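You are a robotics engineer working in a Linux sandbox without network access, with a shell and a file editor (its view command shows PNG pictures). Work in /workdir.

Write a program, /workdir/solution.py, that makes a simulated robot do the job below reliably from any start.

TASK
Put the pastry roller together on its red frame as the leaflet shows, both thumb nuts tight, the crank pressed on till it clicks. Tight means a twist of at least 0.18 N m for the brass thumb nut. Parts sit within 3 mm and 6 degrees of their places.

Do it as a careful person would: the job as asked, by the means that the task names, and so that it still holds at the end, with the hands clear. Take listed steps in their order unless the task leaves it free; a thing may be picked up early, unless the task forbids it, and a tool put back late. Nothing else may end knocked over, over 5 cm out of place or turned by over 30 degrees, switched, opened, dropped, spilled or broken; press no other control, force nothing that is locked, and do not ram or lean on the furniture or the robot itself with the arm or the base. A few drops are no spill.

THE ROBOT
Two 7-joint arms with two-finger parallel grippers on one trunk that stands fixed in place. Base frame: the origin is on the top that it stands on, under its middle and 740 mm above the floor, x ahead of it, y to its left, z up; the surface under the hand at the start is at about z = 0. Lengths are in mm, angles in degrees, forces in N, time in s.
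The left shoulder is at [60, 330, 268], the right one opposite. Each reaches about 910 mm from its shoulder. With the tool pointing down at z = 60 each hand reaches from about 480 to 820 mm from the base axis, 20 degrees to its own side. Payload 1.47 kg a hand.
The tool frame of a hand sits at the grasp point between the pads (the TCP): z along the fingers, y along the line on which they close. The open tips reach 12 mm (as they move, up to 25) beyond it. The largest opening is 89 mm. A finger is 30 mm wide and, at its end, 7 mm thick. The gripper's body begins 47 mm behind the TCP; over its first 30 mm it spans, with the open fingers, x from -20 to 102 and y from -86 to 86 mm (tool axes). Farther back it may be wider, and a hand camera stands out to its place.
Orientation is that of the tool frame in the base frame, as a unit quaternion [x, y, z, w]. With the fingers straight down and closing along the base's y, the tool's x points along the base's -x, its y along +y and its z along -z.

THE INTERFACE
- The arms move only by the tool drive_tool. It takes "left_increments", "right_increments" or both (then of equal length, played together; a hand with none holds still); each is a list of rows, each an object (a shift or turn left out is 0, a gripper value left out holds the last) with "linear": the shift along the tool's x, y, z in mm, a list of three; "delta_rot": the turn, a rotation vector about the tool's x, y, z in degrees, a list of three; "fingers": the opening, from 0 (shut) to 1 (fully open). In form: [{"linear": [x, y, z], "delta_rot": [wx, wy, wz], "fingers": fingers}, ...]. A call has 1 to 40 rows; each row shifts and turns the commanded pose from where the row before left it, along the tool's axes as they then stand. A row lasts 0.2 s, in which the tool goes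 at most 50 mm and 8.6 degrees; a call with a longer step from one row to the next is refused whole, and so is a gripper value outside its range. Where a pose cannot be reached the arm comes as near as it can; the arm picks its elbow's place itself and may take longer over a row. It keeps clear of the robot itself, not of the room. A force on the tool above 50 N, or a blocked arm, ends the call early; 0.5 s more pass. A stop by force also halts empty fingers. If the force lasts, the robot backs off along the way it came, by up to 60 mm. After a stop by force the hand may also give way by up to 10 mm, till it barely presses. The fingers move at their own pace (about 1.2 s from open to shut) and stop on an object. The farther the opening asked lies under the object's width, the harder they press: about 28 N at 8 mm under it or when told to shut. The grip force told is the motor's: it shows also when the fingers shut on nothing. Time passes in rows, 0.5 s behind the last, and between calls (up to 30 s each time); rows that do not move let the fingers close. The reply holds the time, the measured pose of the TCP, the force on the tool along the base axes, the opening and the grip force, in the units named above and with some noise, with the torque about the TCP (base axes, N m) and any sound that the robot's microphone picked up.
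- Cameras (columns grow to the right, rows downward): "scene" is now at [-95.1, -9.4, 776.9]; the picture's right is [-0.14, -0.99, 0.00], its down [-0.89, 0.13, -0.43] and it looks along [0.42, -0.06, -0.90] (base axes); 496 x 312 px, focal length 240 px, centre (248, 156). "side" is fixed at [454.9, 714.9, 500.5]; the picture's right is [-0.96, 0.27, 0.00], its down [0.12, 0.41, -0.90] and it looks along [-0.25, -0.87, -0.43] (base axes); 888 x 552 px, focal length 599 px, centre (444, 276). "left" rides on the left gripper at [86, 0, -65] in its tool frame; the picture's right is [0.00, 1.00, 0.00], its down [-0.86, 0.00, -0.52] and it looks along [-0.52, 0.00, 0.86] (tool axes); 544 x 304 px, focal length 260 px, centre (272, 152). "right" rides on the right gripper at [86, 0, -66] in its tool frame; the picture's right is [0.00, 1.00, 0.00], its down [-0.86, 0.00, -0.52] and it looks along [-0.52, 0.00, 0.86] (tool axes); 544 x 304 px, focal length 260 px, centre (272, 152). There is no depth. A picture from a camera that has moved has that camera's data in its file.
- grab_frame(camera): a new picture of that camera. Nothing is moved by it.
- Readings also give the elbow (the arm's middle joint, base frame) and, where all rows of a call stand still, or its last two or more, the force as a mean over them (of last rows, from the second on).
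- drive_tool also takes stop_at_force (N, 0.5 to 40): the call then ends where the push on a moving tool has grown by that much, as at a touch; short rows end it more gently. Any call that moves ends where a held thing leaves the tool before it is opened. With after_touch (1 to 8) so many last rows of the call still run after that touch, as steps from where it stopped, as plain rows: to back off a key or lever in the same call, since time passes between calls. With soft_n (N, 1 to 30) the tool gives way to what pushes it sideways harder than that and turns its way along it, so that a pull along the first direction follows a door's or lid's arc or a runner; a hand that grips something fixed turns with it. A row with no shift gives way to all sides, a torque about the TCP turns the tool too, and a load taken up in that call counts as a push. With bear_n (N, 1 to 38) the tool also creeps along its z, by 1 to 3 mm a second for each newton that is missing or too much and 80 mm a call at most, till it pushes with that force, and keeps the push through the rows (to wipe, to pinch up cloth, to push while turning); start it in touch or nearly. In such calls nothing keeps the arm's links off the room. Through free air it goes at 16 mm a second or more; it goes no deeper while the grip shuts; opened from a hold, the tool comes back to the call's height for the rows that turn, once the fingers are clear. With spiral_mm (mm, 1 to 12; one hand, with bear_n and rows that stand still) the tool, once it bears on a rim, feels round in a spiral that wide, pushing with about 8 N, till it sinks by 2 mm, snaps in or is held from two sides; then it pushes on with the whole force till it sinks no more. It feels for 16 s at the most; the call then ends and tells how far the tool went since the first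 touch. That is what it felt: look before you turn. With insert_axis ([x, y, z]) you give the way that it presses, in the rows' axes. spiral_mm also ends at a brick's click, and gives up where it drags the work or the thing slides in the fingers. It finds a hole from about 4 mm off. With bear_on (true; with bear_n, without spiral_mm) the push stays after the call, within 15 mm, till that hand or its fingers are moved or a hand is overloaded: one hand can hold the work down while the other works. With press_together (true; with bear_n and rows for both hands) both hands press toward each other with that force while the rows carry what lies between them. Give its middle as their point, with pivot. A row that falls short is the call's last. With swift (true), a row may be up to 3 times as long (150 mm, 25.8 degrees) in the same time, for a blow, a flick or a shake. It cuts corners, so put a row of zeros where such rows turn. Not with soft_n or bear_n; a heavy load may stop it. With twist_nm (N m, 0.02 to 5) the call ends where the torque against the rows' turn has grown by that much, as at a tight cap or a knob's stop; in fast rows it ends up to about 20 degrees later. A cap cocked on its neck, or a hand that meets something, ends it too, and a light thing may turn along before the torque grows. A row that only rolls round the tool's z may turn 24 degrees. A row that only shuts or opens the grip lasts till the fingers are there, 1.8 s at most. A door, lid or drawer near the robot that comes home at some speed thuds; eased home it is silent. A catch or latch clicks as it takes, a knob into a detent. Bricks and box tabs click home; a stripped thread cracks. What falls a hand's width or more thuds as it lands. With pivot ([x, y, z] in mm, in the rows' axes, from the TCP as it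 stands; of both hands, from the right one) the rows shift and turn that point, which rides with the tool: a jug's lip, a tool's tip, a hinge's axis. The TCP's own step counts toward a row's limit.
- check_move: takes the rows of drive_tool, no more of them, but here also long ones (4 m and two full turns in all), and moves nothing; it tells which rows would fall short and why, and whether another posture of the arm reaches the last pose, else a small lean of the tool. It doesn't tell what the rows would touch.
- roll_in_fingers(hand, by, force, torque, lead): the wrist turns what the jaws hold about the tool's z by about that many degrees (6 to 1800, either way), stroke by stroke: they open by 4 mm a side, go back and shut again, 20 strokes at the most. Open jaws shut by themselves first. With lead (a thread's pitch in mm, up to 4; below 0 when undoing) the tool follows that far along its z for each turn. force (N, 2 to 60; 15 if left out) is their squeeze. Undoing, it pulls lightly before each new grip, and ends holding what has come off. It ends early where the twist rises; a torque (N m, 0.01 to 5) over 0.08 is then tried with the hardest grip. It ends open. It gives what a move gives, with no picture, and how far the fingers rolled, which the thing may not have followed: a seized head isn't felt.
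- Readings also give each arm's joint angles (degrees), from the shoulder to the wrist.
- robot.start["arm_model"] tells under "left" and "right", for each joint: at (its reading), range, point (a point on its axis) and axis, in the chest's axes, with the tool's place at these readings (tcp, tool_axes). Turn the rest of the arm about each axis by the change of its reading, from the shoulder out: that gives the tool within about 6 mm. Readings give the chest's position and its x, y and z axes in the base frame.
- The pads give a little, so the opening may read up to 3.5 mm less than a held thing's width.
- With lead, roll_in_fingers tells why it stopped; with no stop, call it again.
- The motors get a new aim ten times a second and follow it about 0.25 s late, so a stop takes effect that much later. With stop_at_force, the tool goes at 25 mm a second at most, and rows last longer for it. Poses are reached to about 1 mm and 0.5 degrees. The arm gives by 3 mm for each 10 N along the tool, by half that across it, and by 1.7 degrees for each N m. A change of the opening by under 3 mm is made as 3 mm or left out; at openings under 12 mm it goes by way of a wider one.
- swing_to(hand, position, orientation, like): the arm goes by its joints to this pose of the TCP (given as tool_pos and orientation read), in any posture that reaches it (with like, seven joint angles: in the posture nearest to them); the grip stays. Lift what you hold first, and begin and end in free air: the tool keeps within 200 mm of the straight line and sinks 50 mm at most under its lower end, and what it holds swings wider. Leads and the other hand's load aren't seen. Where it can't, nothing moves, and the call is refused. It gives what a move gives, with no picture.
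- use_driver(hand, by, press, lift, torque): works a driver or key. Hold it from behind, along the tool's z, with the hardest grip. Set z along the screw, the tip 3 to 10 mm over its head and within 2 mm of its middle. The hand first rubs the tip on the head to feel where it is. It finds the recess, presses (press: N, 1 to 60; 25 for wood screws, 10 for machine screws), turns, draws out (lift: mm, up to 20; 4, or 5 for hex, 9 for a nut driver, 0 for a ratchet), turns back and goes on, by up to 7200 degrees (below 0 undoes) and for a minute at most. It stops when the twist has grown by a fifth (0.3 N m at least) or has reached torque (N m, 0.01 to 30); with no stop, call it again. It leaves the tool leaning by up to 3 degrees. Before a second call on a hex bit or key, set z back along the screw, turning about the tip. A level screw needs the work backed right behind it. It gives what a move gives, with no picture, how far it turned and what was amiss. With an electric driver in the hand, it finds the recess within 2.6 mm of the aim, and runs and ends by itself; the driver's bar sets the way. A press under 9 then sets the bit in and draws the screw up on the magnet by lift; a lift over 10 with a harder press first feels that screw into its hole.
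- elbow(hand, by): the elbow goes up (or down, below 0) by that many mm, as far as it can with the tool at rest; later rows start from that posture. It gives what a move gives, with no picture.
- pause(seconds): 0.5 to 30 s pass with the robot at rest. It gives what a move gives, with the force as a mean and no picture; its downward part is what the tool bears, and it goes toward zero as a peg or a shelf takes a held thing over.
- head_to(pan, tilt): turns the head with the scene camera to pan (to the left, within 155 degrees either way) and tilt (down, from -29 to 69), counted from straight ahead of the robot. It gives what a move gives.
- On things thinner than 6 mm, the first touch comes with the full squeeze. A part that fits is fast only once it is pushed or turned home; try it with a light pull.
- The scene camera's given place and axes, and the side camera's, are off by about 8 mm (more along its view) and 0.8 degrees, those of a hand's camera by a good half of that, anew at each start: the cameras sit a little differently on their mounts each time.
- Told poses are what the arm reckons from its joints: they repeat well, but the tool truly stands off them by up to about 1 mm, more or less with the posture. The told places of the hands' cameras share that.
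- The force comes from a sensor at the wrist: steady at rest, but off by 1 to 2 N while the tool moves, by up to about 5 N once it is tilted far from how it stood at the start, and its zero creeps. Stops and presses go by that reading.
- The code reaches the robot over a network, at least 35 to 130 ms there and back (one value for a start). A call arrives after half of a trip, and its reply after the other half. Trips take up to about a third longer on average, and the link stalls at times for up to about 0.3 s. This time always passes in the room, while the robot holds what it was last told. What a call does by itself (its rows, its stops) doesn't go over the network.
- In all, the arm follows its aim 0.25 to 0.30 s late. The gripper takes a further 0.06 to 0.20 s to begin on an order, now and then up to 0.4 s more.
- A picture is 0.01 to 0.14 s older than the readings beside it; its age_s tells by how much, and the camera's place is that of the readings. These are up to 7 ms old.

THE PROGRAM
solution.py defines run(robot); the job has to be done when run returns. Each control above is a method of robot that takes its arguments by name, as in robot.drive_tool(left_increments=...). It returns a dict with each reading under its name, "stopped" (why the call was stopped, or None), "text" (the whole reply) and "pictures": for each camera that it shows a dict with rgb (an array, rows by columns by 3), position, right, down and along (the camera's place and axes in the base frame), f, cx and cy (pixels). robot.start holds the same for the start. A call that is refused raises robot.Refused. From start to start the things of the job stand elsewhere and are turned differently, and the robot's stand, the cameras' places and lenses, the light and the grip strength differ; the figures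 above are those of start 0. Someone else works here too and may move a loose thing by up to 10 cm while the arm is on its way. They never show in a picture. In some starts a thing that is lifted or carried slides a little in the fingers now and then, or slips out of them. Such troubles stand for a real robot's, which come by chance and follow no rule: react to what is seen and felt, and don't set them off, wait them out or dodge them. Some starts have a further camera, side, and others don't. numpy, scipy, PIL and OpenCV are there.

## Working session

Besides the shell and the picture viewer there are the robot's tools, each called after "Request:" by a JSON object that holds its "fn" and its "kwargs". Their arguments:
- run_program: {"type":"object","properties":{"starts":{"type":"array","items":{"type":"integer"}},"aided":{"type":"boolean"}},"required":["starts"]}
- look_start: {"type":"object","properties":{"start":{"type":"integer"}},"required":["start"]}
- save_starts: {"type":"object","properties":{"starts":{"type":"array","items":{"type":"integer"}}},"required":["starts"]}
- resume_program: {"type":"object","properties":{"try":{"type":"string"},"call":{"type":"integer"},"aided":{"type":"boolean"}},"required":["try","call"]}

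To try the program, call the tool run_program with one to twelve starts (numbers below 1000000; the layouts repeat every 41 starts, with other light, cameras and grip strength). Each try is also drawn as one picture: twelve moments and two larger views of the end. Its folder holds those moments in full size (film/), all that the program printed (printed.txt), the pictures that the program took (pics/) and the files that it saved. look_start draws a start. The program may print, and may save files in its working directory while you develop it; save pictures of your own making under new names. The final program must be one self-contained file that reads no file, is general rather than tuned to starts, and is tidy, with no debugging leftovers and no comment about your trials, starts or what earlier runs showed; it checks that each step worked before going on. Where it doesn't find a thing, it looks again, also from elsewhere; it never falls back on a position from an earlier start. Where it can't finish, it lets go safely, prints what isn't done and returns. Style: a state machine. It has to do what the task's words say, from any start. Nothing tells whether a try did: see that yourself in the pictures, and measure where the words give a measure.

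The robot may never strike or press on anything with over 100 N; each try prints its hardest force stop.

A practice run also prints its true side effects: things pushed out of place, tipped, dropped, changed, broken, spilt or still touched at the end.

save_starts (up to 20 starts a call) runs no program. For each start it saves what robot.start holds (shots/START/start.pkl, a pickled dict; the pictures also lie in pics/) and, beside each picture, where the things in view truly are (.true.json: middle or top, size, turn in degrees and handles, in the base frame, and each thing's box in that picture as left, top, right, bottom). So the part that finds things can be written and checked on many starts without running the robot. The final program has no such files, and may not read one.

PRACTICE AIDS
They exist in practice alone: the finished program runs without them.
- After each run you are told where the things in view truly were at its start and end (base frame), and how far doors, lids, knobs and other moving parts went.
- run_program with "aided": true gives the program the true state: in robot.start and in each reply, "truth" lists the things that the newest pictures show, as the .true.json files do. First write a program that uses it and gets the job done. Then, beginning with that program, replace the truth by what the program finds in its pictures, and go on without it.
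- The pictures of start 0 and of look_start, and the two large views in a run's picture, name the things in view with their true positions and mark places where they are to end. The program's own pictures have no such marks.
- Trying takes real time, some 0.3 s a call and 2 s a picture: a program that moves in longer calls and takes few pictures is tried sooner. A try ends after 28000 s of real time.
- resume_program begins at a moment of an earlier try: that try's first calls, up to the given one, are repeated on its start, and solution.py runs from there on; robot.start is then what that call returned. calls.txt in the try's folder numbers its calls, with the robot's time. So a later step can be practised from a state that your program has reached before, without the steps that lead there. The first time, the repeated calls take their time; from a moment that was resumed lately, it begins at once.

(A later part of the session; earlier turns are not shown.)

View /workdir/pics/a.png

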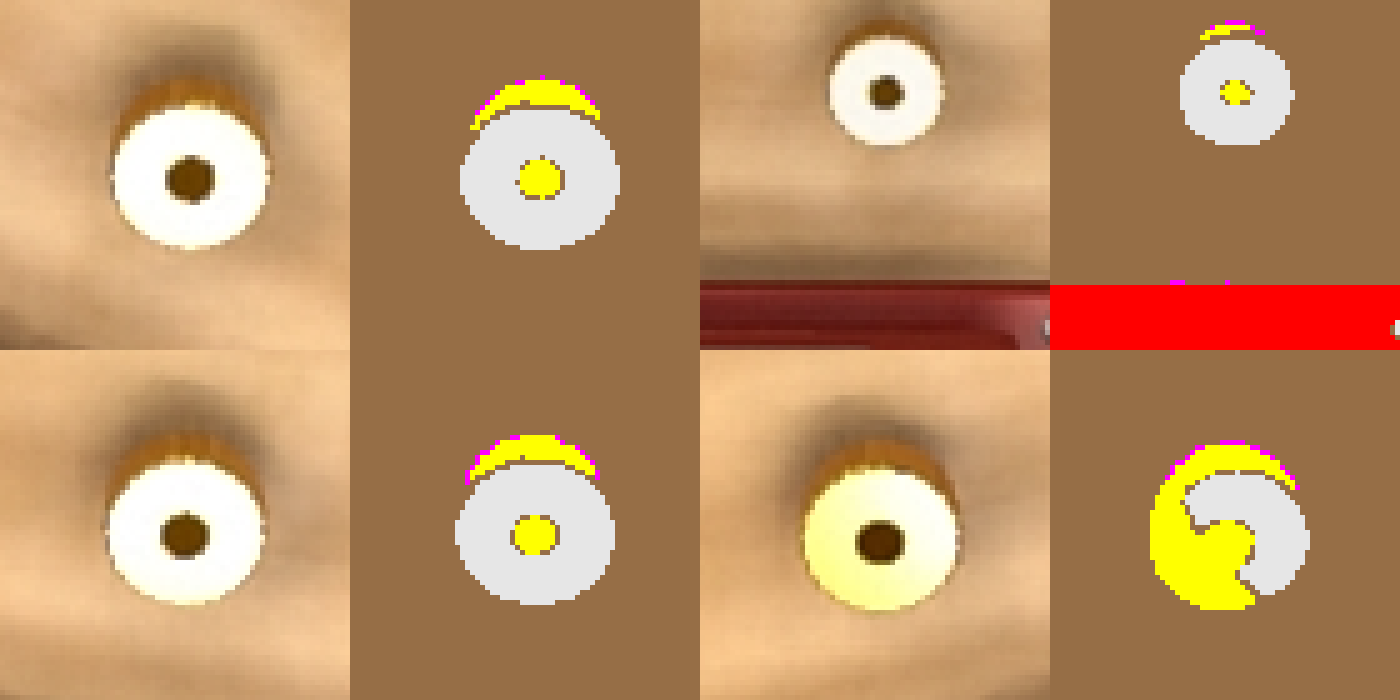

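```bash
cd /workdir; cat dev/bench.py; cat dev/t_f.py; grep "^ " /tmp/sim2.txt; tail -1 /tmp/sim2.txt; pgrep -af sim.py
```

```text
# per-view detection bench: bench.py KINDS(comma of first letters) [every] [runs glob]
exec(open('/workdir/dev/lab.py').read())
import glob,os,multiprocessing
NAMES={'bearing block':BLOCK,'roller spacer':SPACER,'wooden drive roller':DRIVE_ROLLER,'white top roller':TOP_ROLLER,'roller bridge':BRIDGE,'brass thumb nut':NUT,'feed chute':CHUTE,'roller crank':CRANK}
def cases(run):
    cps=sorted(glob.glob(f'/workdir/runs/{run}/cp/*.pkl')); cps=[c for c in cps if 'survey' not in c and 'calibrate' not in c]
    if not cps: return
    job=restore(cps[-1]); cams={h:a.camera for h,a in job.arms.items()}
    if not all(c.calibrated for c in cams.values()): return
    V,_=views_of(run,cams); P=load(run); seen=set()
    for v,p in zip(V,P):
        T=p[3].get('truth') or []
        n=sum(t['name'] in NAMES and t['centre'][2]>50 and abs(t['centre'][0]-job.room.frame[0,3])<70 and abs(t['centre'][1]-job.room.frame[1,3])<130 for t in T)
        v.truth=T; v.room=job.room
        v.others=[(FRAME.shape,job.room.frame)]+[(k.shape,pl) for k,pl in job.room.built if any(norm(np.array(t['centre'])-carry(pl,k.shape.middle))<12 for t in T)]
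        v.run=run
        if v.tool[2,3]>125 and not (v.opening>2 and p[3][v.hand+'_grip_force']>5): yield v
def one(run):
    out=[]
    for i,v in enumerate(cases(run)):
        if i%EVERY: continue
        for name,k in NAMES.items():
            if name.split()[0][:3] not in KINDS and name.split()[-1][:3] not in KINDS: continue
            tr=[t for t in v.truth if t['name']==name]
            t0=time.time(); S=search(k,[v],ALL,wanted=lambda s:(s[:,0]>-30)&(abs(s[:,1]-v.room.frame[1,3])<520)&(distances_to(v.room.bare)<45)[cell_of(s)],others=v.others); dt=time.time()-t0
            for t in tr:
                c=np.array(t['centre']); 
                if c[2]>30: continue
                r=np.ptp(k.shape.hull,axis=0).max()/2; ring=c+r*np.array([[1,0,0],[-1,0,0],[0,1,0],[0,-1,0],[0,0,0]]); px=v.project(ring)
                if not v.within(px,3).all() or v.fingers(2)[tuple(px.round().astype(int).T[::-1])].any() or norm(c-v.eye[:3,3])>480: continue
                if any(o.hides(carry(inverse(at),ring),carry(inverse(at),v.eye[:3,3])).sum()>1 for o,at in v.others): continue
                g=min(S,key=lambda x:norm(x.spot-c)) if S else None
                out.append((k.name,run,v.n,'T',g.proof if g and norm(g.spot-c)<7 else 0,c,dt))
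            for x in S:
                if all(norm(x.spot-np.array(t['centre']))>=7 for t in tr) and x.proof>0.3: out.append((k.name,run,v.n,"F",x.proof,x.spot,dt))
    return out
if __name__=='__main__':
    KINDS=sys.argv[1].split(','); EVERY=int(sys.argv[2]); ALL=len(sys.argv)>4
    runs=[d.split('/')[-1] for g in sys.argv[3].split(',') for d in sorted(glob.glob(f'/workdir/runs/{g}*'))]
    with multiprocessing.Pool(2) as pool: R=sum(pool.map(one,runs,1),[])
    pickle.dump(R,open('/workdir/pics/bench.pkl','wb'))
    for k in dict.fromkeys(r[0] for r in R):
        m=np.array([r[4] for r in R if r[0]==k and r[3]=='T']); f=sorted([r for r in R if r[0]==k and r[3]=='F'],key=lambda r:-r[4])
        print(k,len(m),'hit %.2f'%(m>0.33).mean(),'pct',np.percentile(m,[5,15,30,50,80]),'false',len(f),' '.join(f'{r[1][1:3]}s{r[1].split("start")[1]}:{r[2]}={r[4]:.2f}' for r in f[:7]),'t %.2f'%np.mean([r[6] for r in R if r[0]==k]))
exec(open('/workdir/dev/lab.py').read())
import glob,os,pickle
from multiprocessing import Pool
class S: n=0
SPY=S()
def log(*a): pass
NAMES={'bearing block':BLOCK,'roller spacer':SPACER,'wooden drive roller':DRIVE_ROLLER,'white top roller':TOP_ROLLER,'roller bridge':BRIDGE,'brass thumb nut':NUT,'feed chute':CHUTE,'roller crank':CRANK}
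def one(run):
    res=[]; cps=sorted(glob.glob(f'/workdir/runs/{run}/cp/*_find.pkl')); P=load(run)
    for cp in cps[:int(sys.argv[2])]:
        job=restore(cp); n=int(os.path.basename(cp)[:4]); room=job.room
        if job.last_seen is None: continue
        V,_=views_of(run,{h:a.camera for h,a in job.arms.items()})
        views=[v for v in V if v.n>n][:2]; target=job.last_seen*(1,1,0); kind=job.step.kind
        if not views: continue
        for v in views: room.note_wood(v)
        room.review(views,target)
        truth=[tr for p in P if p[0] in (views[0].n,views[-1].n) for tr in p[3]['truth'] or [] if 'centre' in tr]
        for f in [f for k in job.missing_kinds() for f in room.search_table(k,views,True)]:
            if f.merit<0.42: continue
            d=min([norm(np.array(tr['centre'])-f.spot) for tr in truth if NAMES.get(tr['name']) is f.kind],default=999)
            b=min(truth,key=lambda tr:norm((np.array(tr['centre'])-f.spot)[:2]))
            cells=cell_of(carry(f.place,f.kind.cloud))
            res.append(f"{'TRUE ' if d<12 else 'false'} {run} {n} {f.kind.name} {f.spot.round()} up {f.place[2,:3]} merit {f.merit:.2f} bare {room.bare[cells].mean():.2f} inner {grown(room.bare,-1)[cells].mean():.2f} d={d:.0f} {b['name']} tilt {b.get('tilt')}")
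    return res
runs=[os.path.basename(d) for g in sys.argv[1].split(',') for d in sorted(glob.glob(f'/workdir/runs/{g}*'))]
with Pool(2) as p:
    for r in p.imap(one,runs): print('\n'.join(r),flush=True)
    ok   10 chute [  46. -206.] 57 Sr16 aside[ 5. 30.] find Dl20 LETDOWN
    ok   11 upper right bearing block [ -22. -156.] 107 Sr15 find Sr16 Dr2 LETDOWN
    ok   15 chute [  17. -174.] 104 Sr15 find Sr17 Dr0 LETDOWN
    ok   23 left spacer [447. -68.] 65 shove spa[ 0. 75.]c26 shove thu[ 0. 45.]c2 Sr17 Dr1
    ok   27 upper left bearing block [ 201. -314.] 63 shove bea[23. 39.]c21 shove bea[ -0. -45.]c22 Sr21 Dr1
32 [340. -60.] 70s  | bea Sl12 Dl1
```

```bash
cd /workdir; pkill -f sim.py; tail -5 /tmp/sim2.txt; ls; ls src dev; wc -l src/*; grep -n "glare" src/*.py; grep -n "mistaken\|likeness" src/*.py
```

```text
28 [ 340. -160.] 68s  | chu Dr5 aside[ 5. -9.]
29 [ 340. -260.] 73s  | bea Sr15 Dr1 | thu Sr15 Dr1
30 [290. -10.] 109s  | bea Sl13 aside[10.  0.] Dl1 | bea Sr16 Dr2 | chu Sr15 aside[10. 17.] Dr0
31 [290. -10.] 84s  | bea Sl13 Dl2 | thu Sl14 aside[-15. -13.] Dl2 | cra Sr13 Dr2
32 [340. -60.] 70s  | bea Sl12 Dl1
dev
pics
runs
shots
solution.py
src
start0
dev:
base.py
bench.py
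bshow.py
build.py
e1.py
e2.py
e3.py
e_survey.py
ed.py
exp.py
frames.pkl
g1.py
g2.py
g3.py
geo.py
kin0.py
kin1.py
lab.py
logwrap.py
mkrooms.py
mont.py
moves.py
par.pkl
par2.pkl
plotlay.py
rooms.pkl
seg.sh
show.py
sim.py
src_026
src_029
src_031
src_038
src_039
t_a.py
t_b.py
t_b2.py
t_b3.py
t_b4.py
t_c.py
t_cal.py
t_crank.py
t_d.py
t_d2.py
t_d3.py
t_edge.py
t_f.py
t_f2.py
t_find.py
t_fing.py
t_grips.py
t_map.py
t_plan.py
t_room.py
t_stock.py
tr.py
truth.py
v.py
x.py
x_c.py
x_drop.py
x_multi.py

src:
00_head.py
10_pose.py
20_solids.py
30_things.py
40_vision.py
45_find.py
50_arm.py
60_room.py
70_plan.py
80_job.py
    13 src/00_head.py
    67 src/10_pose.py
   173 src/20_solids.py
   168 src/30_things.py
   207 src/40_vision.py
   160 src/45_find.py
   194 src/50_arm.py
   217 src/60_room.py
   279 src/70_plan.py
   690 src/80_job.py
  2168 total
src/40_vision.py:90:        glare = (light > 0.36) & grown(gold, 7)
src/40_vision.py:91:        return {"red": red, "blue": blue, "dark": dark, "pale": pale, "gold": gold | glare, "wood": wood}
src/45_find.py:88:    The likeness goes by the edges.  The merit also asks that it has its colour and stands apart
src/45_find.py:112:        self.likeness = edges * (0.7 + 0.3 * min(1.0, self.filled / 0.45))
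src/80_job.py:45:        self.mistaken, self.failed_picks, self.failed_grips = [], [], []
src/80_job.py:160:                    and all(kind.gap(sighting.place, place) > 5 for place in self.mistaken)
src/80_job.py:170:        log("confirm", thing.kind.name, sighting.spot, fit.moved, np.array([sighting.merit, sighting.likeness, fit.support, fit.detail, fit.seen, sighting.filled, sighting.apart]))  #dev
src/80_job.py:171:        if sighting.likeness > 0.3:
src/80_job.py:181:            best = sighting if best is None or sighting.likeness > best.likeness else best
src/80_job.py:182:            if best.likeness > 0.7:
src/80_job.py:185:        log("on frame", short, best.fit.moved, np.array([best.likeness, best.fit.support, best.fit.detail, best.fit.seen, best.filled]))  #dev
src/80_job.py:186:        if best.likeness < 0.52:
src/80_job.py:198:        self.mistaken.append(thing.place)
src/80_job.py:212:            return sighting.likeness - doubt, inverse(pads) @ sighting.place @ inverse(expected) @ pads
src/80_job.py:219:        likeness, slide = max(options, key=first_of)
src/80_job.py:220:        log("load", arm.opening, np.array([options[0][0], likeness]), *[np.r_[s[[0, 2], 3], turn_of(s)[1]] for s in (options[0][1], slide)])  #dev
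src/80_job.py:224:        if likeness > 0.35:
src/80_job.py:321:        self.mistaken = []
src/80_job.py:385:        there = sighting.merit > 0.5 - 0.07 * self.vain_searches or sighting.likeness > 0.66
src/80_job.py:389:            there = sighting.merit > 0.3 or sighting.likeness > 0.55
src/80_job.py:422:        self.mistaken = []
```

```bash
cd /workdir; cat src/80_job.py
```

```text
# ---------------------------------------------------------------- the job

SURVEY = (("left", 260), ("right", -240), ("right", -420), ("right", -600), ("left", 90), ("left", -80))
FLOORS = (130, 180, 225, 280, 340)
NEAR_BY = np.array([1.5, 1.5, 0.2, 0.0, 0.0, 0.4])
IN_NOTCHES = np.array([0.3, 2.0, 0.5, 0.0, 0.0, 0.0])
IN_PLACE = np.array([0.6, 0.6, 3.0, 1.0, 1.0, 1.0])
IN_HAND = np.array([1.5, 0.0, 1.5, 0.0, 2.0, 0.0])
PATIENCE = 24
THREAD, LEAD, TIGHT = 7.3, 1.25, 0.26


def viewpoint(target, yaw, lean, distance):
    """The pose from which a hand camera looks at a spot; the lean is a rotation vector."""
    back = distance * np.array([0.34, 0, -0.94]) - CAMERA_IN_TOOL[:3, 3]
    return shift(*target) @ spin(lean) @ spin(Z * yaw) @ FINGERS_DOWN @ shift(*back)


def viewpoints(obstacles, arm, target, distance):
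    """The easiest viewpoint on each side of a spot with its cost, the easiest first."""
    hinge = unit(np.cross(Z, target - arm.kinematics.shoulder))
    found = []
    for yaw in (90, 180, -90, 0):
        tools = [(abs(lean) / 12, viewpoint(target, yaw, lean * hinge, distance + abs(lean)))
                 for lean in (0, -15, 15, -30, 30, -42)]
        found.append(min(((obstacles.cost(arm, tool, 0) + extra, tool) for extra, tool in tools), key=first_of))
    return sorted((option for option in found if option[0] < 12), key=first_of)


class Job:
    """The state machine.  Each state is a method that does its part and returns the next state."""

    def __init__(self, robot):
        self.arms = {hand: Arm(robot, hand) for hand in ("left", "right")}
        self.room, self.steps, self.views = Room(), leaflet_steps(), []
        self.arm, self.parked, self.refusal = self.arms["left"], set(), robot.Refused
        self.pick = self.hold = self.target = self.last_seen = self.stuck = None
        self.begin_step()

    def begin_step(self):
        """Forgets what went wrong with the step before."""
        self.setbacks, self.vain_searches, self.fastened = 0, 0, False
        self.mistaken, self.failed_picks, self.failed_grips = [], [], []

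    def run(self, state):
        last_resorts = iter([self.give_up, self.withdraw])
        while state is not None:
            checkpoint(self, state)  #dev
            try:
                state = state()
            except (Trouble, self.refusal) as trouble:
                print(f"{self.step.label}: {trouble}")
                self.setbacks += 1
                state = self.recover if self.setbacks < PATIENCE else next(last_resorts, None)
        for step in self.steps[len(self.room.built):]:
            print(f"Not done: {step.label}")

    @property
    def step(self):
        return self.steps[min(len(self.room.built), len(self.steps) - 1)]

    @property
    def both(self):
        """The arms, the working one first."""
        return sorted(self.arms.values(), key=lambda arm: arm is not self.arm)

    # ------------------------------------------------------------ moving and looking

    def ways_to(self, arm, goal, aside):
        """Ways that rise as far as they must to keep clear of everything, the best first.

        While they rise and sink they also move so far away from the other arm.
        """
        obstacles, ways = self.room.obstacles(), []
        hand = hand_shape(round(max(arm.opening, 45)))

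        def gap(tools):
            loaded = [] if self.hold is None else tools
            return min([obstacles.load_clearance(self.step.kind, tool @ self.hold) for tool in loaded]
                       + [obstacles.clearance(hand, tool) for tool in tools])

        def above(tool):
            away = aside * unit((tool[:3, 3] - arm.kinematics.shoulder * (1, -1, 1)) * (1, 1, 0))
            heights = sorted({max(floor, tool[2, 3]) for floor in FLOORS})
            tools = [shift(*away) @ raised(tool, height) for height in heights]
            return [tool for tool in tools if arm.kinematics.best(tool)[1] < math.inf]

        starts, ends = above(arm.aim) or [arm.aim], above(goal)
        for start, end in sorted(itertools.product(starts, ends), key=lambda pair: pair[0][2, 3] + pair[1][2, 3]):
            arc = [start] + arm.arc(start, end)
            ramps = [low + share * (high - low)
                     for low, high in ((arm.aim, start), (goal, end)) for share in (0.3, 0.6) if aside]
            ways.append((-min(gap(arc + ramps), 22), arc + [goal]))
            if sum(option[0] <= -22 for option in ways) == 3:
                break
        return [way for narrowness, way in sorted(ways, key=first_of) if narrowness < -4]

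    def travel(self, goal, *onward, opening=None):
        """Takes the working arm to a pose; False if there is no way there and onward."""
        ways = (way for aside in (0, 70, 140) for way in self.ways_to(self.arm, goal, aside)[:3:2])
        way = next((way for way in ways if self.arm.reaches(*way, *onward)), None)
        log("travel", self.arm.hand, goal[:3, 3], way and round(way[0][2, 3]))  #dev
        if way is not None:
            self.parked.discard(self.arm)
            for leg in np.array_split(way, math.ceil(len(way) / 12)):
                self.arm.go(*leg, opening=opening, rest=2 * np.array_equal(leg[-1], goal))
                self.arm.raise_elbow()
        return way is not None

    def work_with(self, arm):
        """Parks the other arm at its side of the table; the left one swings, which keeps its elbow off the wall."""
        for other in set(self.arms.values()) - self.parked - {arm}:
            self.arm = other
            if other.hand == "left":
                goal = flat(310, np.clip(self.room.frame[1, 3] + 660, 310, 600), 330, 210) @ FINGERS_DOWN
                there = other.swing(goal) or self.travel(goal)
            else:
                goal = flat(300, -700, 330, 122) @ FINGERS_DOWN
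                there = self.travel(goal) or other.swing(goal)
            if not there:
                raise Trouble(f"the {other.hand} arm can't get out of the way")
            self.parked.add(other)
        self.arm = arm

    def look(self):
        view = self.arm.look()
        if view.camera.calibrated:
            self.room.note_wood(view)
        return view

    def look_at(self, target, distance, count):
        """Views of a spot from so many sides, by the arm that has it easiest."""
        obstacles, views = self.room.obstacles(), []
        options = [(cost + 3 * (arm is not self.arm) + 9 * (not arm.camera.calibrated), arm, tool)
                   for arm in self.both for cost, tool in viewpoints(obstacles, arm, target, distance)]
        for _, arm, tool in sorted(options, key=first_of)[:count + 2]:
            if len(views) < count:
                self.work_with(arm)
                views += [self.look()] if self.travel(tool, opening=0) else []
        return views

    def missing(self, kind):
        """How many parts of a kind are still needed and not known to lie anywhere."""
        needed = sum(step.kind is kind for step in self.steps[len(self.room.built):])
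        return needed - len(self.room.lying(kind))

    def missing_kinds(self):
        return [kind for kind in dict.fromkeys(step.kind for step in self.steps) if self.missing(kind) > 0]

    def note_things(self, sightings, views, least):
        """Notes missing parts that were sighted; of two that claim one spot the likelier counts."""
        room = self.room
        for sighting in sorted(sightings, key=lambda found: -found.merit):
            kind, rivals = sighting.kind, [thing for thing in room.loose if overlap(thing, sighting)]
            log("sighting", kind.name, sighting.spot, sighting.place[2, :3], sighting.merit, len(rivals))  #dev
            merit = sighting.merit - 0.2 * room.is_unlikely(sighting)
            if (merit > least and self.missing(kind) > 0 and not room.is_in_the_work(sighting)
                    and all(kind.gap(sighting.place, place) > 5 for place in self.mistaken)
                    and all(thing.kind is not kind and Sighting(thing.kind, thing.place, views).merit < merit - 0.1
                            for thing in rivals)):
                room.loose = [thing for thing in room.loose if thing not in rivals] + [Thing(kind, sighting.place)]

    def confirm(self, thing, views):
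        """Fits a loose thing to views; gives how it shows in the last of them."""
        others = self.room.shapes()
        fit = Fit(thing.kind.shape, thing.place, views, thing.slack, others=others, reaches=(6, 4, 2.5, 1.5))
        sighting = Sighting(thing.kind, fit.place, views[-1:], others=others, reaches=(2.5, 1.5))
        log("confirm", thing.kind.name, sighting.spot, fit.moved, np.array([sighting.merit, sighting.likeness, fit.support, fit.detail, fit.seen, sighting.filled, sighting.apart]))  #dev
        if sighting.likeness > 0.3:
            thing.lies_at(fit.place)
        return sighting

    def sight_on_frame(self, views):
        """Where the views show the part on its way or in its place, if they do, and whether it is home."""
        step, room = self.step, self.room
        best = None
        for short, roll in itertools.product(np.arange(0, step.entry + 1, 5), step.rolls):
            sighting = Sighting(step.kind, room.frame @ step.short_by(short, roll), views, IN_PLACE, room.shapes())
            best = sighting if best is None or sighting.likeness > best.likeness else best
            if best.likeness > 0.7:
                break
        short = (inverse(room.frame) @ best.place - step.place)[:3, 3] @ step.back
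        log("on frame", short, best.fit.moved, np.array([best.likeness, best.fit.support, best.fit.detail, best.fit.seen, best.filled]))  #dev
        if best.likeness < 0.52:
            return None, False
        return best.place, short < step.leeway and abs(best.fit.moved[0]) < 2.4

    def lose(self, spot):
        """Notes that the part is no longer where it was, but somewhere near a spot."""
        self.last_seen, self.hold = spot * (1, 1, 0), None
        self.setbacks += 1

    def forget(self, thing):
        """Notes that a loose part doesn't lie as it was taken to."""
        self.room.loose.remove(thing)
        self.mistaken.append(thing.place)
        self.lose(thing.spot)

    def check_load(self):
        """Looks whether the part is still in the fingers and how it lies there; gives the view."""
        arm, kind, width, view = self.arm, self.step.kind, self.pick.grip.width, self.look()
        pads, expected = arm.tool @ shift(z=tip_reach(width) - 6), arm.tool @ self.hold
        if not arm.holds(width):
            self.lose(carry(expected, kind.shape.middle))
            raise Trouble("it slipped out of the fingers")

        def slid(doubt, z=0, turn=0):
            guess = pads @ nudge((0, 0, z, 0, turn, 0)) @ inverse(pads) @ expected
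            sighting = Sighting(kind, guess, [view], IN_HAND, others, pivot=pads, reaches=(6, 4, 2.5, 1.5, 1.5))
            return sighting.likeness - doubt, inverse(pads) @ sighting.place @ inverse(expected) @ pads

        others = self.room.shapes()
        options = [slid(0)]
        if options[0][0] < 0.58:
            options += [slid(0.1, z=z) for z in (-5, 5, 10)]
            options += [slid(0.2, turn=side * turn) for turn in (10, 22, 36, 52, 70, 88) for side in (-1, 1)]
        likeness, slide = max(options, key=first_of)
        log("load", arm.opening, np.array([options[0][0], likeness]), *[np.r_[s[[0, 2], 3], turn_of(s)[1]] for s in (options[0][1], slide)])  #dev
        if abs(turn_of(slide)[1]) < 4:
            sunk = slide[2, 3] - slide[0, 3] * np.divide(*carry(inverse(pads), view.eye[:3, 3])[::-2])
            slide = shift(z=sunk * (abs(sunk) > 2))
        if likeness > 0.35:
            self.hold = inverse(arm.tool) @ pads @ slide @ inverse(pads) @ expected
            if np.abs(slide - np.eye(4)).max() > 0.01: log("  SLID", slide[2, 3], turn_of(slide)[1])  #dev
        view.load = [(kind.shape, arm.tool @ self.hold)]
        return view

    def is_askew(self):
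        """Whether the part lies so far off its planned grip that it can't be put on."""
        off = self.hold @ self.pick.grip.tool
        return norm(turn_of(off)) > 12 or norm(off[:3, 3]) > 9

    def goal(self, distance):
        """The tool's pose when the part is so far short of its place."""
        return self.target @ self.step.short_by(distance) @ inverse(self.hold)

    def shortfall(self):
        """How far the part in the fingers is short of its place."""
        return (inverse(self.target) @ self.arm.tool @ self.hold - self.step.place)[:3, 3] @ self.step.back

    def let_go(self):
        self.arm.grip(self.pick.grip.width + 7)
        self.arm.drive(rest=1)
        self.hold = self.target = None

    # ------------------------------------------------------------ states: getting to know the place

    def survey(self):
        """Looks over the table with both hand cameras and finds the frame."""
        self.views = []
        for hand, y in SURVEY:
            self.arm = arm = self.arms[hand]
            goal = viewpoint((320, y, 0), 90, -20 * X, 370)
            if not self.views and arm.drive(raised(arm.aim, 330), opening=0):
                arm.swing(goal)
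            arm.go(*arm.arc(arm.aim, goal), opening=0, rest=1)
            self.views.append(arm.look())
            self.room.note_wood(self.views[-1])
        frames = search(FRAME, self.views)
        if not frames:
            self.setbacks += PATIENCE // 3
            raise Trouble("the red frame is not to be seen")
        self.room.frame = frames[0].place
        self.room.outline()
        return self.calibrate

    def calibrate(self):
        """Looks at the frame from three sides with each hand, which tells how the cameras truly sit."""
        room = self.room
        for arm in self.arms.values():
            self.work_with(arm)
            options = viewpoints(room.obstacles(), arm, carry(room.frame, (-15, 0, 40)), 285)[:3]
            for _, tool in sorted(options, key=lambda option: arm.kinematics.best(option[1])[0][6]):
                if self.travel(tool):
                    self.views.append(arm.look())
        sighting = calibrate(room.frame, showing(self.views, FRAME.shape, room.frame))
        log("frame", sighting.place[:3, 3], yaw_of(sighting.place), sighting.fit.support, *[arm.camera.error for arm in self.arms.values()])  #dev
        if sighting.fit.support < 0.45:
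            raise Trouble("the red frame can't be measured")
        room.frame, room.measured = sighting.place, True
        room.bare[:] = False
        for view in self.views:
            room.note_wood(view)
        sightings = [found for kind in self.missing_kinds() for found in room.search_table(kind, self.views, False)]
        self.note_things(sightings, self.views, 0.42)
        room.outline()
        self.views = []
        self.begin_step()
        return self.choose

    def find(self):
        """Takes stock where a part was last seen; while it is missing, looks all round the frame and on it."""
< truncated lines 295-373 >
... self.lose(shove.thing.spot + shove.way / 2)
        if arm.drive(shove.tool, stride=5, stop_at_force=6):
            arm.drive(shift(*shove.way) @ shove.tool, stride=5, stop_at_force=10)
            arm.go(shift(*-5 * unit(shove.way)) @ arm.aim)
        arm.go(arm.aim @ shift(z=-60), stride=12)
        return self.choose

    def approach(self):
        """Makes sure that the part still lies there, and comes down round it."""
        arm, pick, thing = self.arm, self.pick, self.pick.thing
        above, views = arm.aim, [self.look()]
        sighting = self.confirm(thing, views)
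        there = sighting.merit > 0.5 - 0.07 * self.vain_searches or sighting.likeness > 0.66
        if there:
            arm.go(pick.tool @ shift(z=-40), rest=2)
            sighting = self.confirm(thing, views + [self.look()])
            there = sighting.merit > 0.3 or sighting.likeness > 0.55
        if not there:
            self.forget(thing)
            arm.go(above)
            return self.choose
        if not (arm.step_to(pick.tool @ shift(z=-8), stride=5, stop_at_force=8)
                and arm.step_to(pick.tool, stride=3, stop_at_force=8)):
            self.fail_pick("the fingers met something on the way down")
        log("at grasp", (inverse(pick.tool) @ arm.tool)[:3, 3], arm.force)  #dev
        return self.grasp

    def fail_pick(self, reason):
        self.failed_picks.append(self.pick)
        self.last_seen = self.pick.thing.spot * (1, 1, 0)
        raise Trouble(reason)

    def shut(self):
        """Shuts the fingers on the part."""
        self.arm.grip(0)
        self.arm.drive(rest=2)
        if not self.arm.holds(self.pick.grip.width) or self.arm.opening > self.pick.grip.width + 3:
            self.fail_pick("the fingers did not close on it")

    def grasp(self):
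        """Shuts the fingers, measures how the part lies in them and lifts it."""
        arm, pick, kind = self.arm, self.pick, self.step.kind
        self.shut()
        lay, pinched = pick.thing.place @ pick.twin, arm.tool @ inverse(pick.grip.tool)
        expected = flat(*pinched[:2, 3], lay[2, 3], turn_of(pinched @ inverse(lay))[2]) @ pose(turn=lay[:3, :3])
        fit = Fit(kind.shape, expected, [self.look()], (1.5, 1.5, 0.1, 0, 0, 0.7), reaches=(5, 3, 1.5, 1.5))
        log("gripped", arm.opening, arm.force, fit.moved, np.array([fit.support, fit.detail, fit.seen]))  #dev
        self.hold = inverse(arm.tool) @ fit.place
        self.room.loose.remove(pick.thing)
        self.mistaken = []
        aside = way_out(self.room.obstacles(), kind, fit.place, arm.tool, pick.grip.width)
        log("aside", aside)  #dev
        arm.go(shift(z=7) @ arm.aim, shift(*aside + 7 * Z) @ arm.aim, stride=7)
        arm.go(shift(z=45) @ arm.aim, stride=20, rest=1)
        self.check_load()
        return self.offer if pick.direct and not self.is_askew() else self.set_down

    def set_down(self):
        """Puts the part on a free spot of the table."""
        arm, step, planned = self.arm, self.step, self.hold
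        self.setbacks += 1
        for place in itertools.islice(stopovers(self.room, self.both, step, planned, self.pick.grip.width), 12):
            tool = place @ inverse(planned)
            if self.travel(shift(z=65) @ tool, tool):
                self.check_load()
                swung = norm(turn_of(inverse(planned) @ self.hold)) > 12
                if swung and self.setbacks < PATIENCE:
                    return self.set_down
                if arm.drive(shift(z=12) @ tool, stride=5, stop_at_force=5):
                    arm.step_to(shift(z=-2) @ tool, stride=2, stop_at_force=5)
                log("set down", (arm.tool - tool)[:3, 3], arm.force)  #dev
                self.let_go()
                if swung or not step.kind.can_rest(place):
                    self.last_seen = place[:3, 3] * (1, 1, 0)
                else:
                    self.room.loose.append(Thing(step.kind, step.kind.grounded(place)))
                arm.go(arm.aim @ shift(z=-50), stride=20)
                return self.choose
        return self.let_down

    def let_down(self):
        """Lowers the part right where it is till it rests on something, and lets go."""
        arm, kind = self.arm, self.step.kind
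        place, above = arm.tool @ self.hold, arm.aim
        arm.drive(shift(z=-kind.lowest(place) - 2) @ above, stride=4, stop_at_force=5)
        self.let_go()
        self.lose(carry(place, kind.shape.middle))
        self.failed_picks.append(self.pick)
        arm.go(above, stride=12)
        return self.choose

    # ------------------------------------------------------------ states: putting a part on

    def close_in(self, gap, stride):
        """Brings the part so near to where it first meets the work."""
        if not self.arm.step_to(self.goal(self.step.entry + gap), stride=stride, stop_at_force=8):
            raise Trouble("it was stopped on the way to its place")

    def offer(self):
        """Brings the part in front of its place and measures the frame from there."""
        arm, step, frame = self.arm, self.step, self.room.frame
        places = [frame @ step.short_by(short) for short in (step.entry + 45, step.release)]
        if not self.travel(*(place @ inverse(self.hold) for place in places)):
            self.failed_grips.append((arm, self.pick.grip))
            raise Trouble("the arm can't reach its place")
        views = [self.check_load()]
        if not self.is_askew():
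            self.target = frame
            self.close_in(14, stride=5)
            views.append(self.check_load())
        if self.is_askew():
            raise Trouble("it has swung in the fingers")
        others = self.room.shapes()[1:]
        guide, place, slack = (FRAME_PINS, frame, NEAR_BY) if step.kind is not CRANK else (*others.pop(2), IN_NOTCHES)
        pivot = frame @ shift(*step.place[:3, 3])
        fit = Fit(guide, place, views, slack, pivot, others + [(FRAME_BODY, frame)], reaches=(6, 4, 2.5, 1.5))
        log("target", fit.moved, np.array([fit.support, fit.seen]))  #dev
        if fit.support > 0.3:
            self.target = fit.place @ inverse(place) @ frame
        for distance in (8, 3):
            self.close_in(distance, stride=3)
            log("aim", (arm.tool - self.goal(step.entry + distance))[:3, 3], turn_of(arm.tool @ inverse(self.goal(0))))  #dev
        return self.put_on

    @property
    def put_on(self):
        """The state that takes the part the rest of its way."""
        return {NUT: self.screw, CRANK: self.press}.get(self.step.kind, self.lower)

    def sink(self, end):
        """Moves the part on till it is so far short of its place; False if it meets something."""
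        mouth = self.step.entry - 22
        for distance, stride in ((max(mouth, end), 2), (min(end + 6, mouth), 5), (end, 2)):
            if end <= distance < self.shortfall() - 1:
                free = self.arm.step_to(self.goal(distance), stride=stride, stop_at_force=6)
                log("sink", self.shortfall(), (self.arm.tool - self.goal(self.shortfall()))[:2, 3], self.arm.force, self.arm.torque, free)  #dev
                if not free:
                    return False
        return True

    def push(self, force, **options):
        """Presses the part toward its place."""
        arm = self.arm
        axis = -self.step.back @ (inverse(self.target) @ arm.aim)[:3, :3]
        arm.drive(rest=8, bear_n=force, insert_axis=axis.tolist(), **options)
        arm.aim = pose(arm.tool[:3, 3], arm.aim[:3, :3])

    def feel(self, force=5):
        """Feels round for the holes; True if the part went on."""
        arm, before = self.arm, self.shortfall()
        jam = arm.tool[:3, 3]  #dev
        self.push(force, spiral_mm=4)
        self.target = shift(*(arm.tool - self.goal(self.shortfall()))[:3, 3]) @ self.target
        log("feel", self.shortfall(), arm.tool[:3, 3] - jam, arm.stopped)  #dev
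        return self.shortfall() < before - 1.5 and norm((self.target - self.room.frame)[:3, 3]) < 7

    def work_on(self, end, enough):
        """Sinks the part, feeling for the holes wherever it is stopped farther short than is enough."""
        for _ in range(6):
            if self.sink(end) or self.shortfall() < enough or not self.arm.holds(self.pick.grip.width):
                return
            if not self.feel():
                break
        if self.shortfall() > enough + 1.5 and self.arm.holds(self.pick.grip.width):
            raise Trouble("it does not go on")

    def lower(self):
        """Lowers the part over its posts or into its notches."""
        self.work_on(self.step.release or -1.5, self.step.release + 2)
        if self.step.kind in (DRIVE_ROLLER, TOP_ROLLER) and self.arm.holds(self.pick.grip.width):
            return self.centre
        self.let_go()
        return self.withdraw_from_part

    def centre(self):
        """Feels how far a roller can slide between its blocks, and leaves it in the middle."""
        arm, axis, ends = self.arm, self.target[:3, 1], []
        start = shift(z=2) @ pose(arm.tool[:3, 3], arm.aim[:3, :3])
        for side in (-1, 1):
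            arm.go(start, stride=2, rest=1)
            if not arm.drive(shift(*side * 8 * axis) @ start, stride=1, stop_at_force=5):
                ends.append((arm.tool - start)[:3, 3] @ axis)
            log("end", ends, arm.force)  #dev
        middle = shift(*axis * (np.mean(ends) if len(ends) == 2 else 0)) @ start
        arm.go(middle, stride=2, rest=1)
        arm.step_to(shift(z=-2) @ middle, stride=1, stop_at_force=6)
        log("centred", (inverse(self.room.frame) @ arm.tool @ self.hold)[:3, 3])  #dev
        self.let_go()
        return self.withdraw_from_part

    def screw(self):
        """Sets the nut on its stud and the open fingers evenly round it."""
        self.work_on(-1.5, THREAD + 2)
        centred = self.target @ self.step.short_by(self.shortfall()) @ self.pick.grip.tool
        held = self.arm.holds(self.pick.grip.width)
        self.let_go()
        if held and self.arm.step_to(centred, stride=2, stop_at_force=8):
            return self.tighten
        return self.withdraw_from_part

    def tighten(self):
        """Turns the nut down till it takes the torque."""
        arm = self.arm
        for _ in range(5):
            arm.raise_elbow()
            arm.call("roll_in_fingers", by=750, lead=LEAD, torque=TIGHT)
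            log("rolled", arm.tool[:3, 3], arm.force, arm.torque, arm.joints)  #dev
            if arm.stopped:
                break
        self.fastened = "torque asked for" in (arm.stopped or "")
        return self.withdraw_from_part

    def press(self):
        """Slides the crank onto its stub and presses till it clicks."""
        arm = self.arm
        self.sink(2)
        self.push(10)
        log("pushed", self.shortfall(), arm.force)  #dev
        if self.shortfall() > 5 and not self.feel(10):
            raise Trouble("it does not go on")
        for force in (17, 23, 28, 33):
            if not arm.heard_click:
                self.push(force)
                log("pushed", self.shortfall(), arm.force, arm.opening)  #dev
        if not arm.heard_click:
            raise Trouble("it does not click")
        self.fastened = True
        self.let_go()
        return self.withdraw_from_part

    def withdraw_from_part(self):
        """Backs the open hand off the part."""
        self.last_seen = carry(self.room.frame, self.step.place[:3, 3])
        self.arm.go(self.arm.aim @ shift(z=-50), stride=12)
        self.arm.go(raised(self.arm.aim, STUD_Z + 45), opening=self.pick.grip.width + 30, rest=1)
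        return self.inspect

    def inspect(self):
        """Looks whether the part sits in its place."""
        step, room = self.step, self.room
        place, home = self.sight_on_frame([self.look()])
        if not home:
            views = self.look_at(carry(room.frame, step.place[:3, 3]), 230, 2)
            place, home = self.sight_on_frame(views or [self.look()])
        if place is None:
            self.lose(carry(room.frame, step.place[:3, 3]))
            raise Trouble("it is not in its place")
        self.last_seen = None
        if not home or step.kind in (NUT, CRANK) and not self.fastened:
            self.stuck = Thing(step.kind, place)
            return self.regrip
        room.built.append((step.kind, room.frame @ step.place))
        self.begin_step()
        return self.choose if len(room.built) < len(self.steps) else self.withdraw

    def regrip(self):
        """Takes hold of a part that has stayed on its way, to go on with it."""
        self.setbacks += 2
        self.last_seen = self.stuck.spot
        for pick in sorted(direct_picks(self.room, self.both, self.step, self.stuck), key=lambda option: option.cost):
            self.work_with(pick.arm)
            if self.setbacks < PATIENCE and self.travel(pick.tool @ shift(z=-60), pick.tool, opening=pick.opening):
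                self.pick = pick
                if not self.arm.step_to(pick.tool, stride=4, stop_at_force=8):
                    self.fail_pick("the fingers met something on the way down")
                self.shut()
                self.hold, self.target, self.last_seen = inverse(pick.grip.tool), self.room.frame, None
                return self.put_on
        raise Trouble("it has stuck on its way")

    # ------------------------------------------------------------ states: troubles and the end

    def back_off(self):
        """Draws the hand out of where it is, the way it came."""
        arm = self.arm
        if self.hold is None:
            if arm.squeeze > 5 and arm.opening > 1 and self.pick:
                arm.grip(max(self.pick.opening, arm.opening + 7))
            away = arm.aim @ shift(z=-60)
        elif self.target is not None:
            away = self.goal(self.step.entry + 30)
        else:
            away = shift(z=40) @ arm.aim
        self.target = None
        if arm.aim[2, 3] < 260:
            arm.drive(away, stride=5, stop_at_force=25)
        arm.raise_elbow()

    def recover(self):
        """Frees the hand and takes up the step anew."""
        self.back_off()
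        if not self.room.measured:
            return self.survey
        if len(self.room.built) == len(self.steps):
            return self.withdraw
        if self.hold is not None:
            self.check_load()
        return self.choose if self.hold is None else self.set_down

    def give_up(self):
        """Lets go safely: on a free spot, or failing that where the part is."""
        self.back_off()
        for state in (self.set_down, self.let_down):
            if self.hold is not None:
                with contextlib.suppress(Trouble, self.refusal):
                    state()
        return self.withdraw

    def withdraw(self):
        """Takes the hands clear of the work."""
        if self.room.frame is not None:
            self.work_with(None)
        return None


def run(robot):
    job = Job(robot)
    job.run(job.survey)
```

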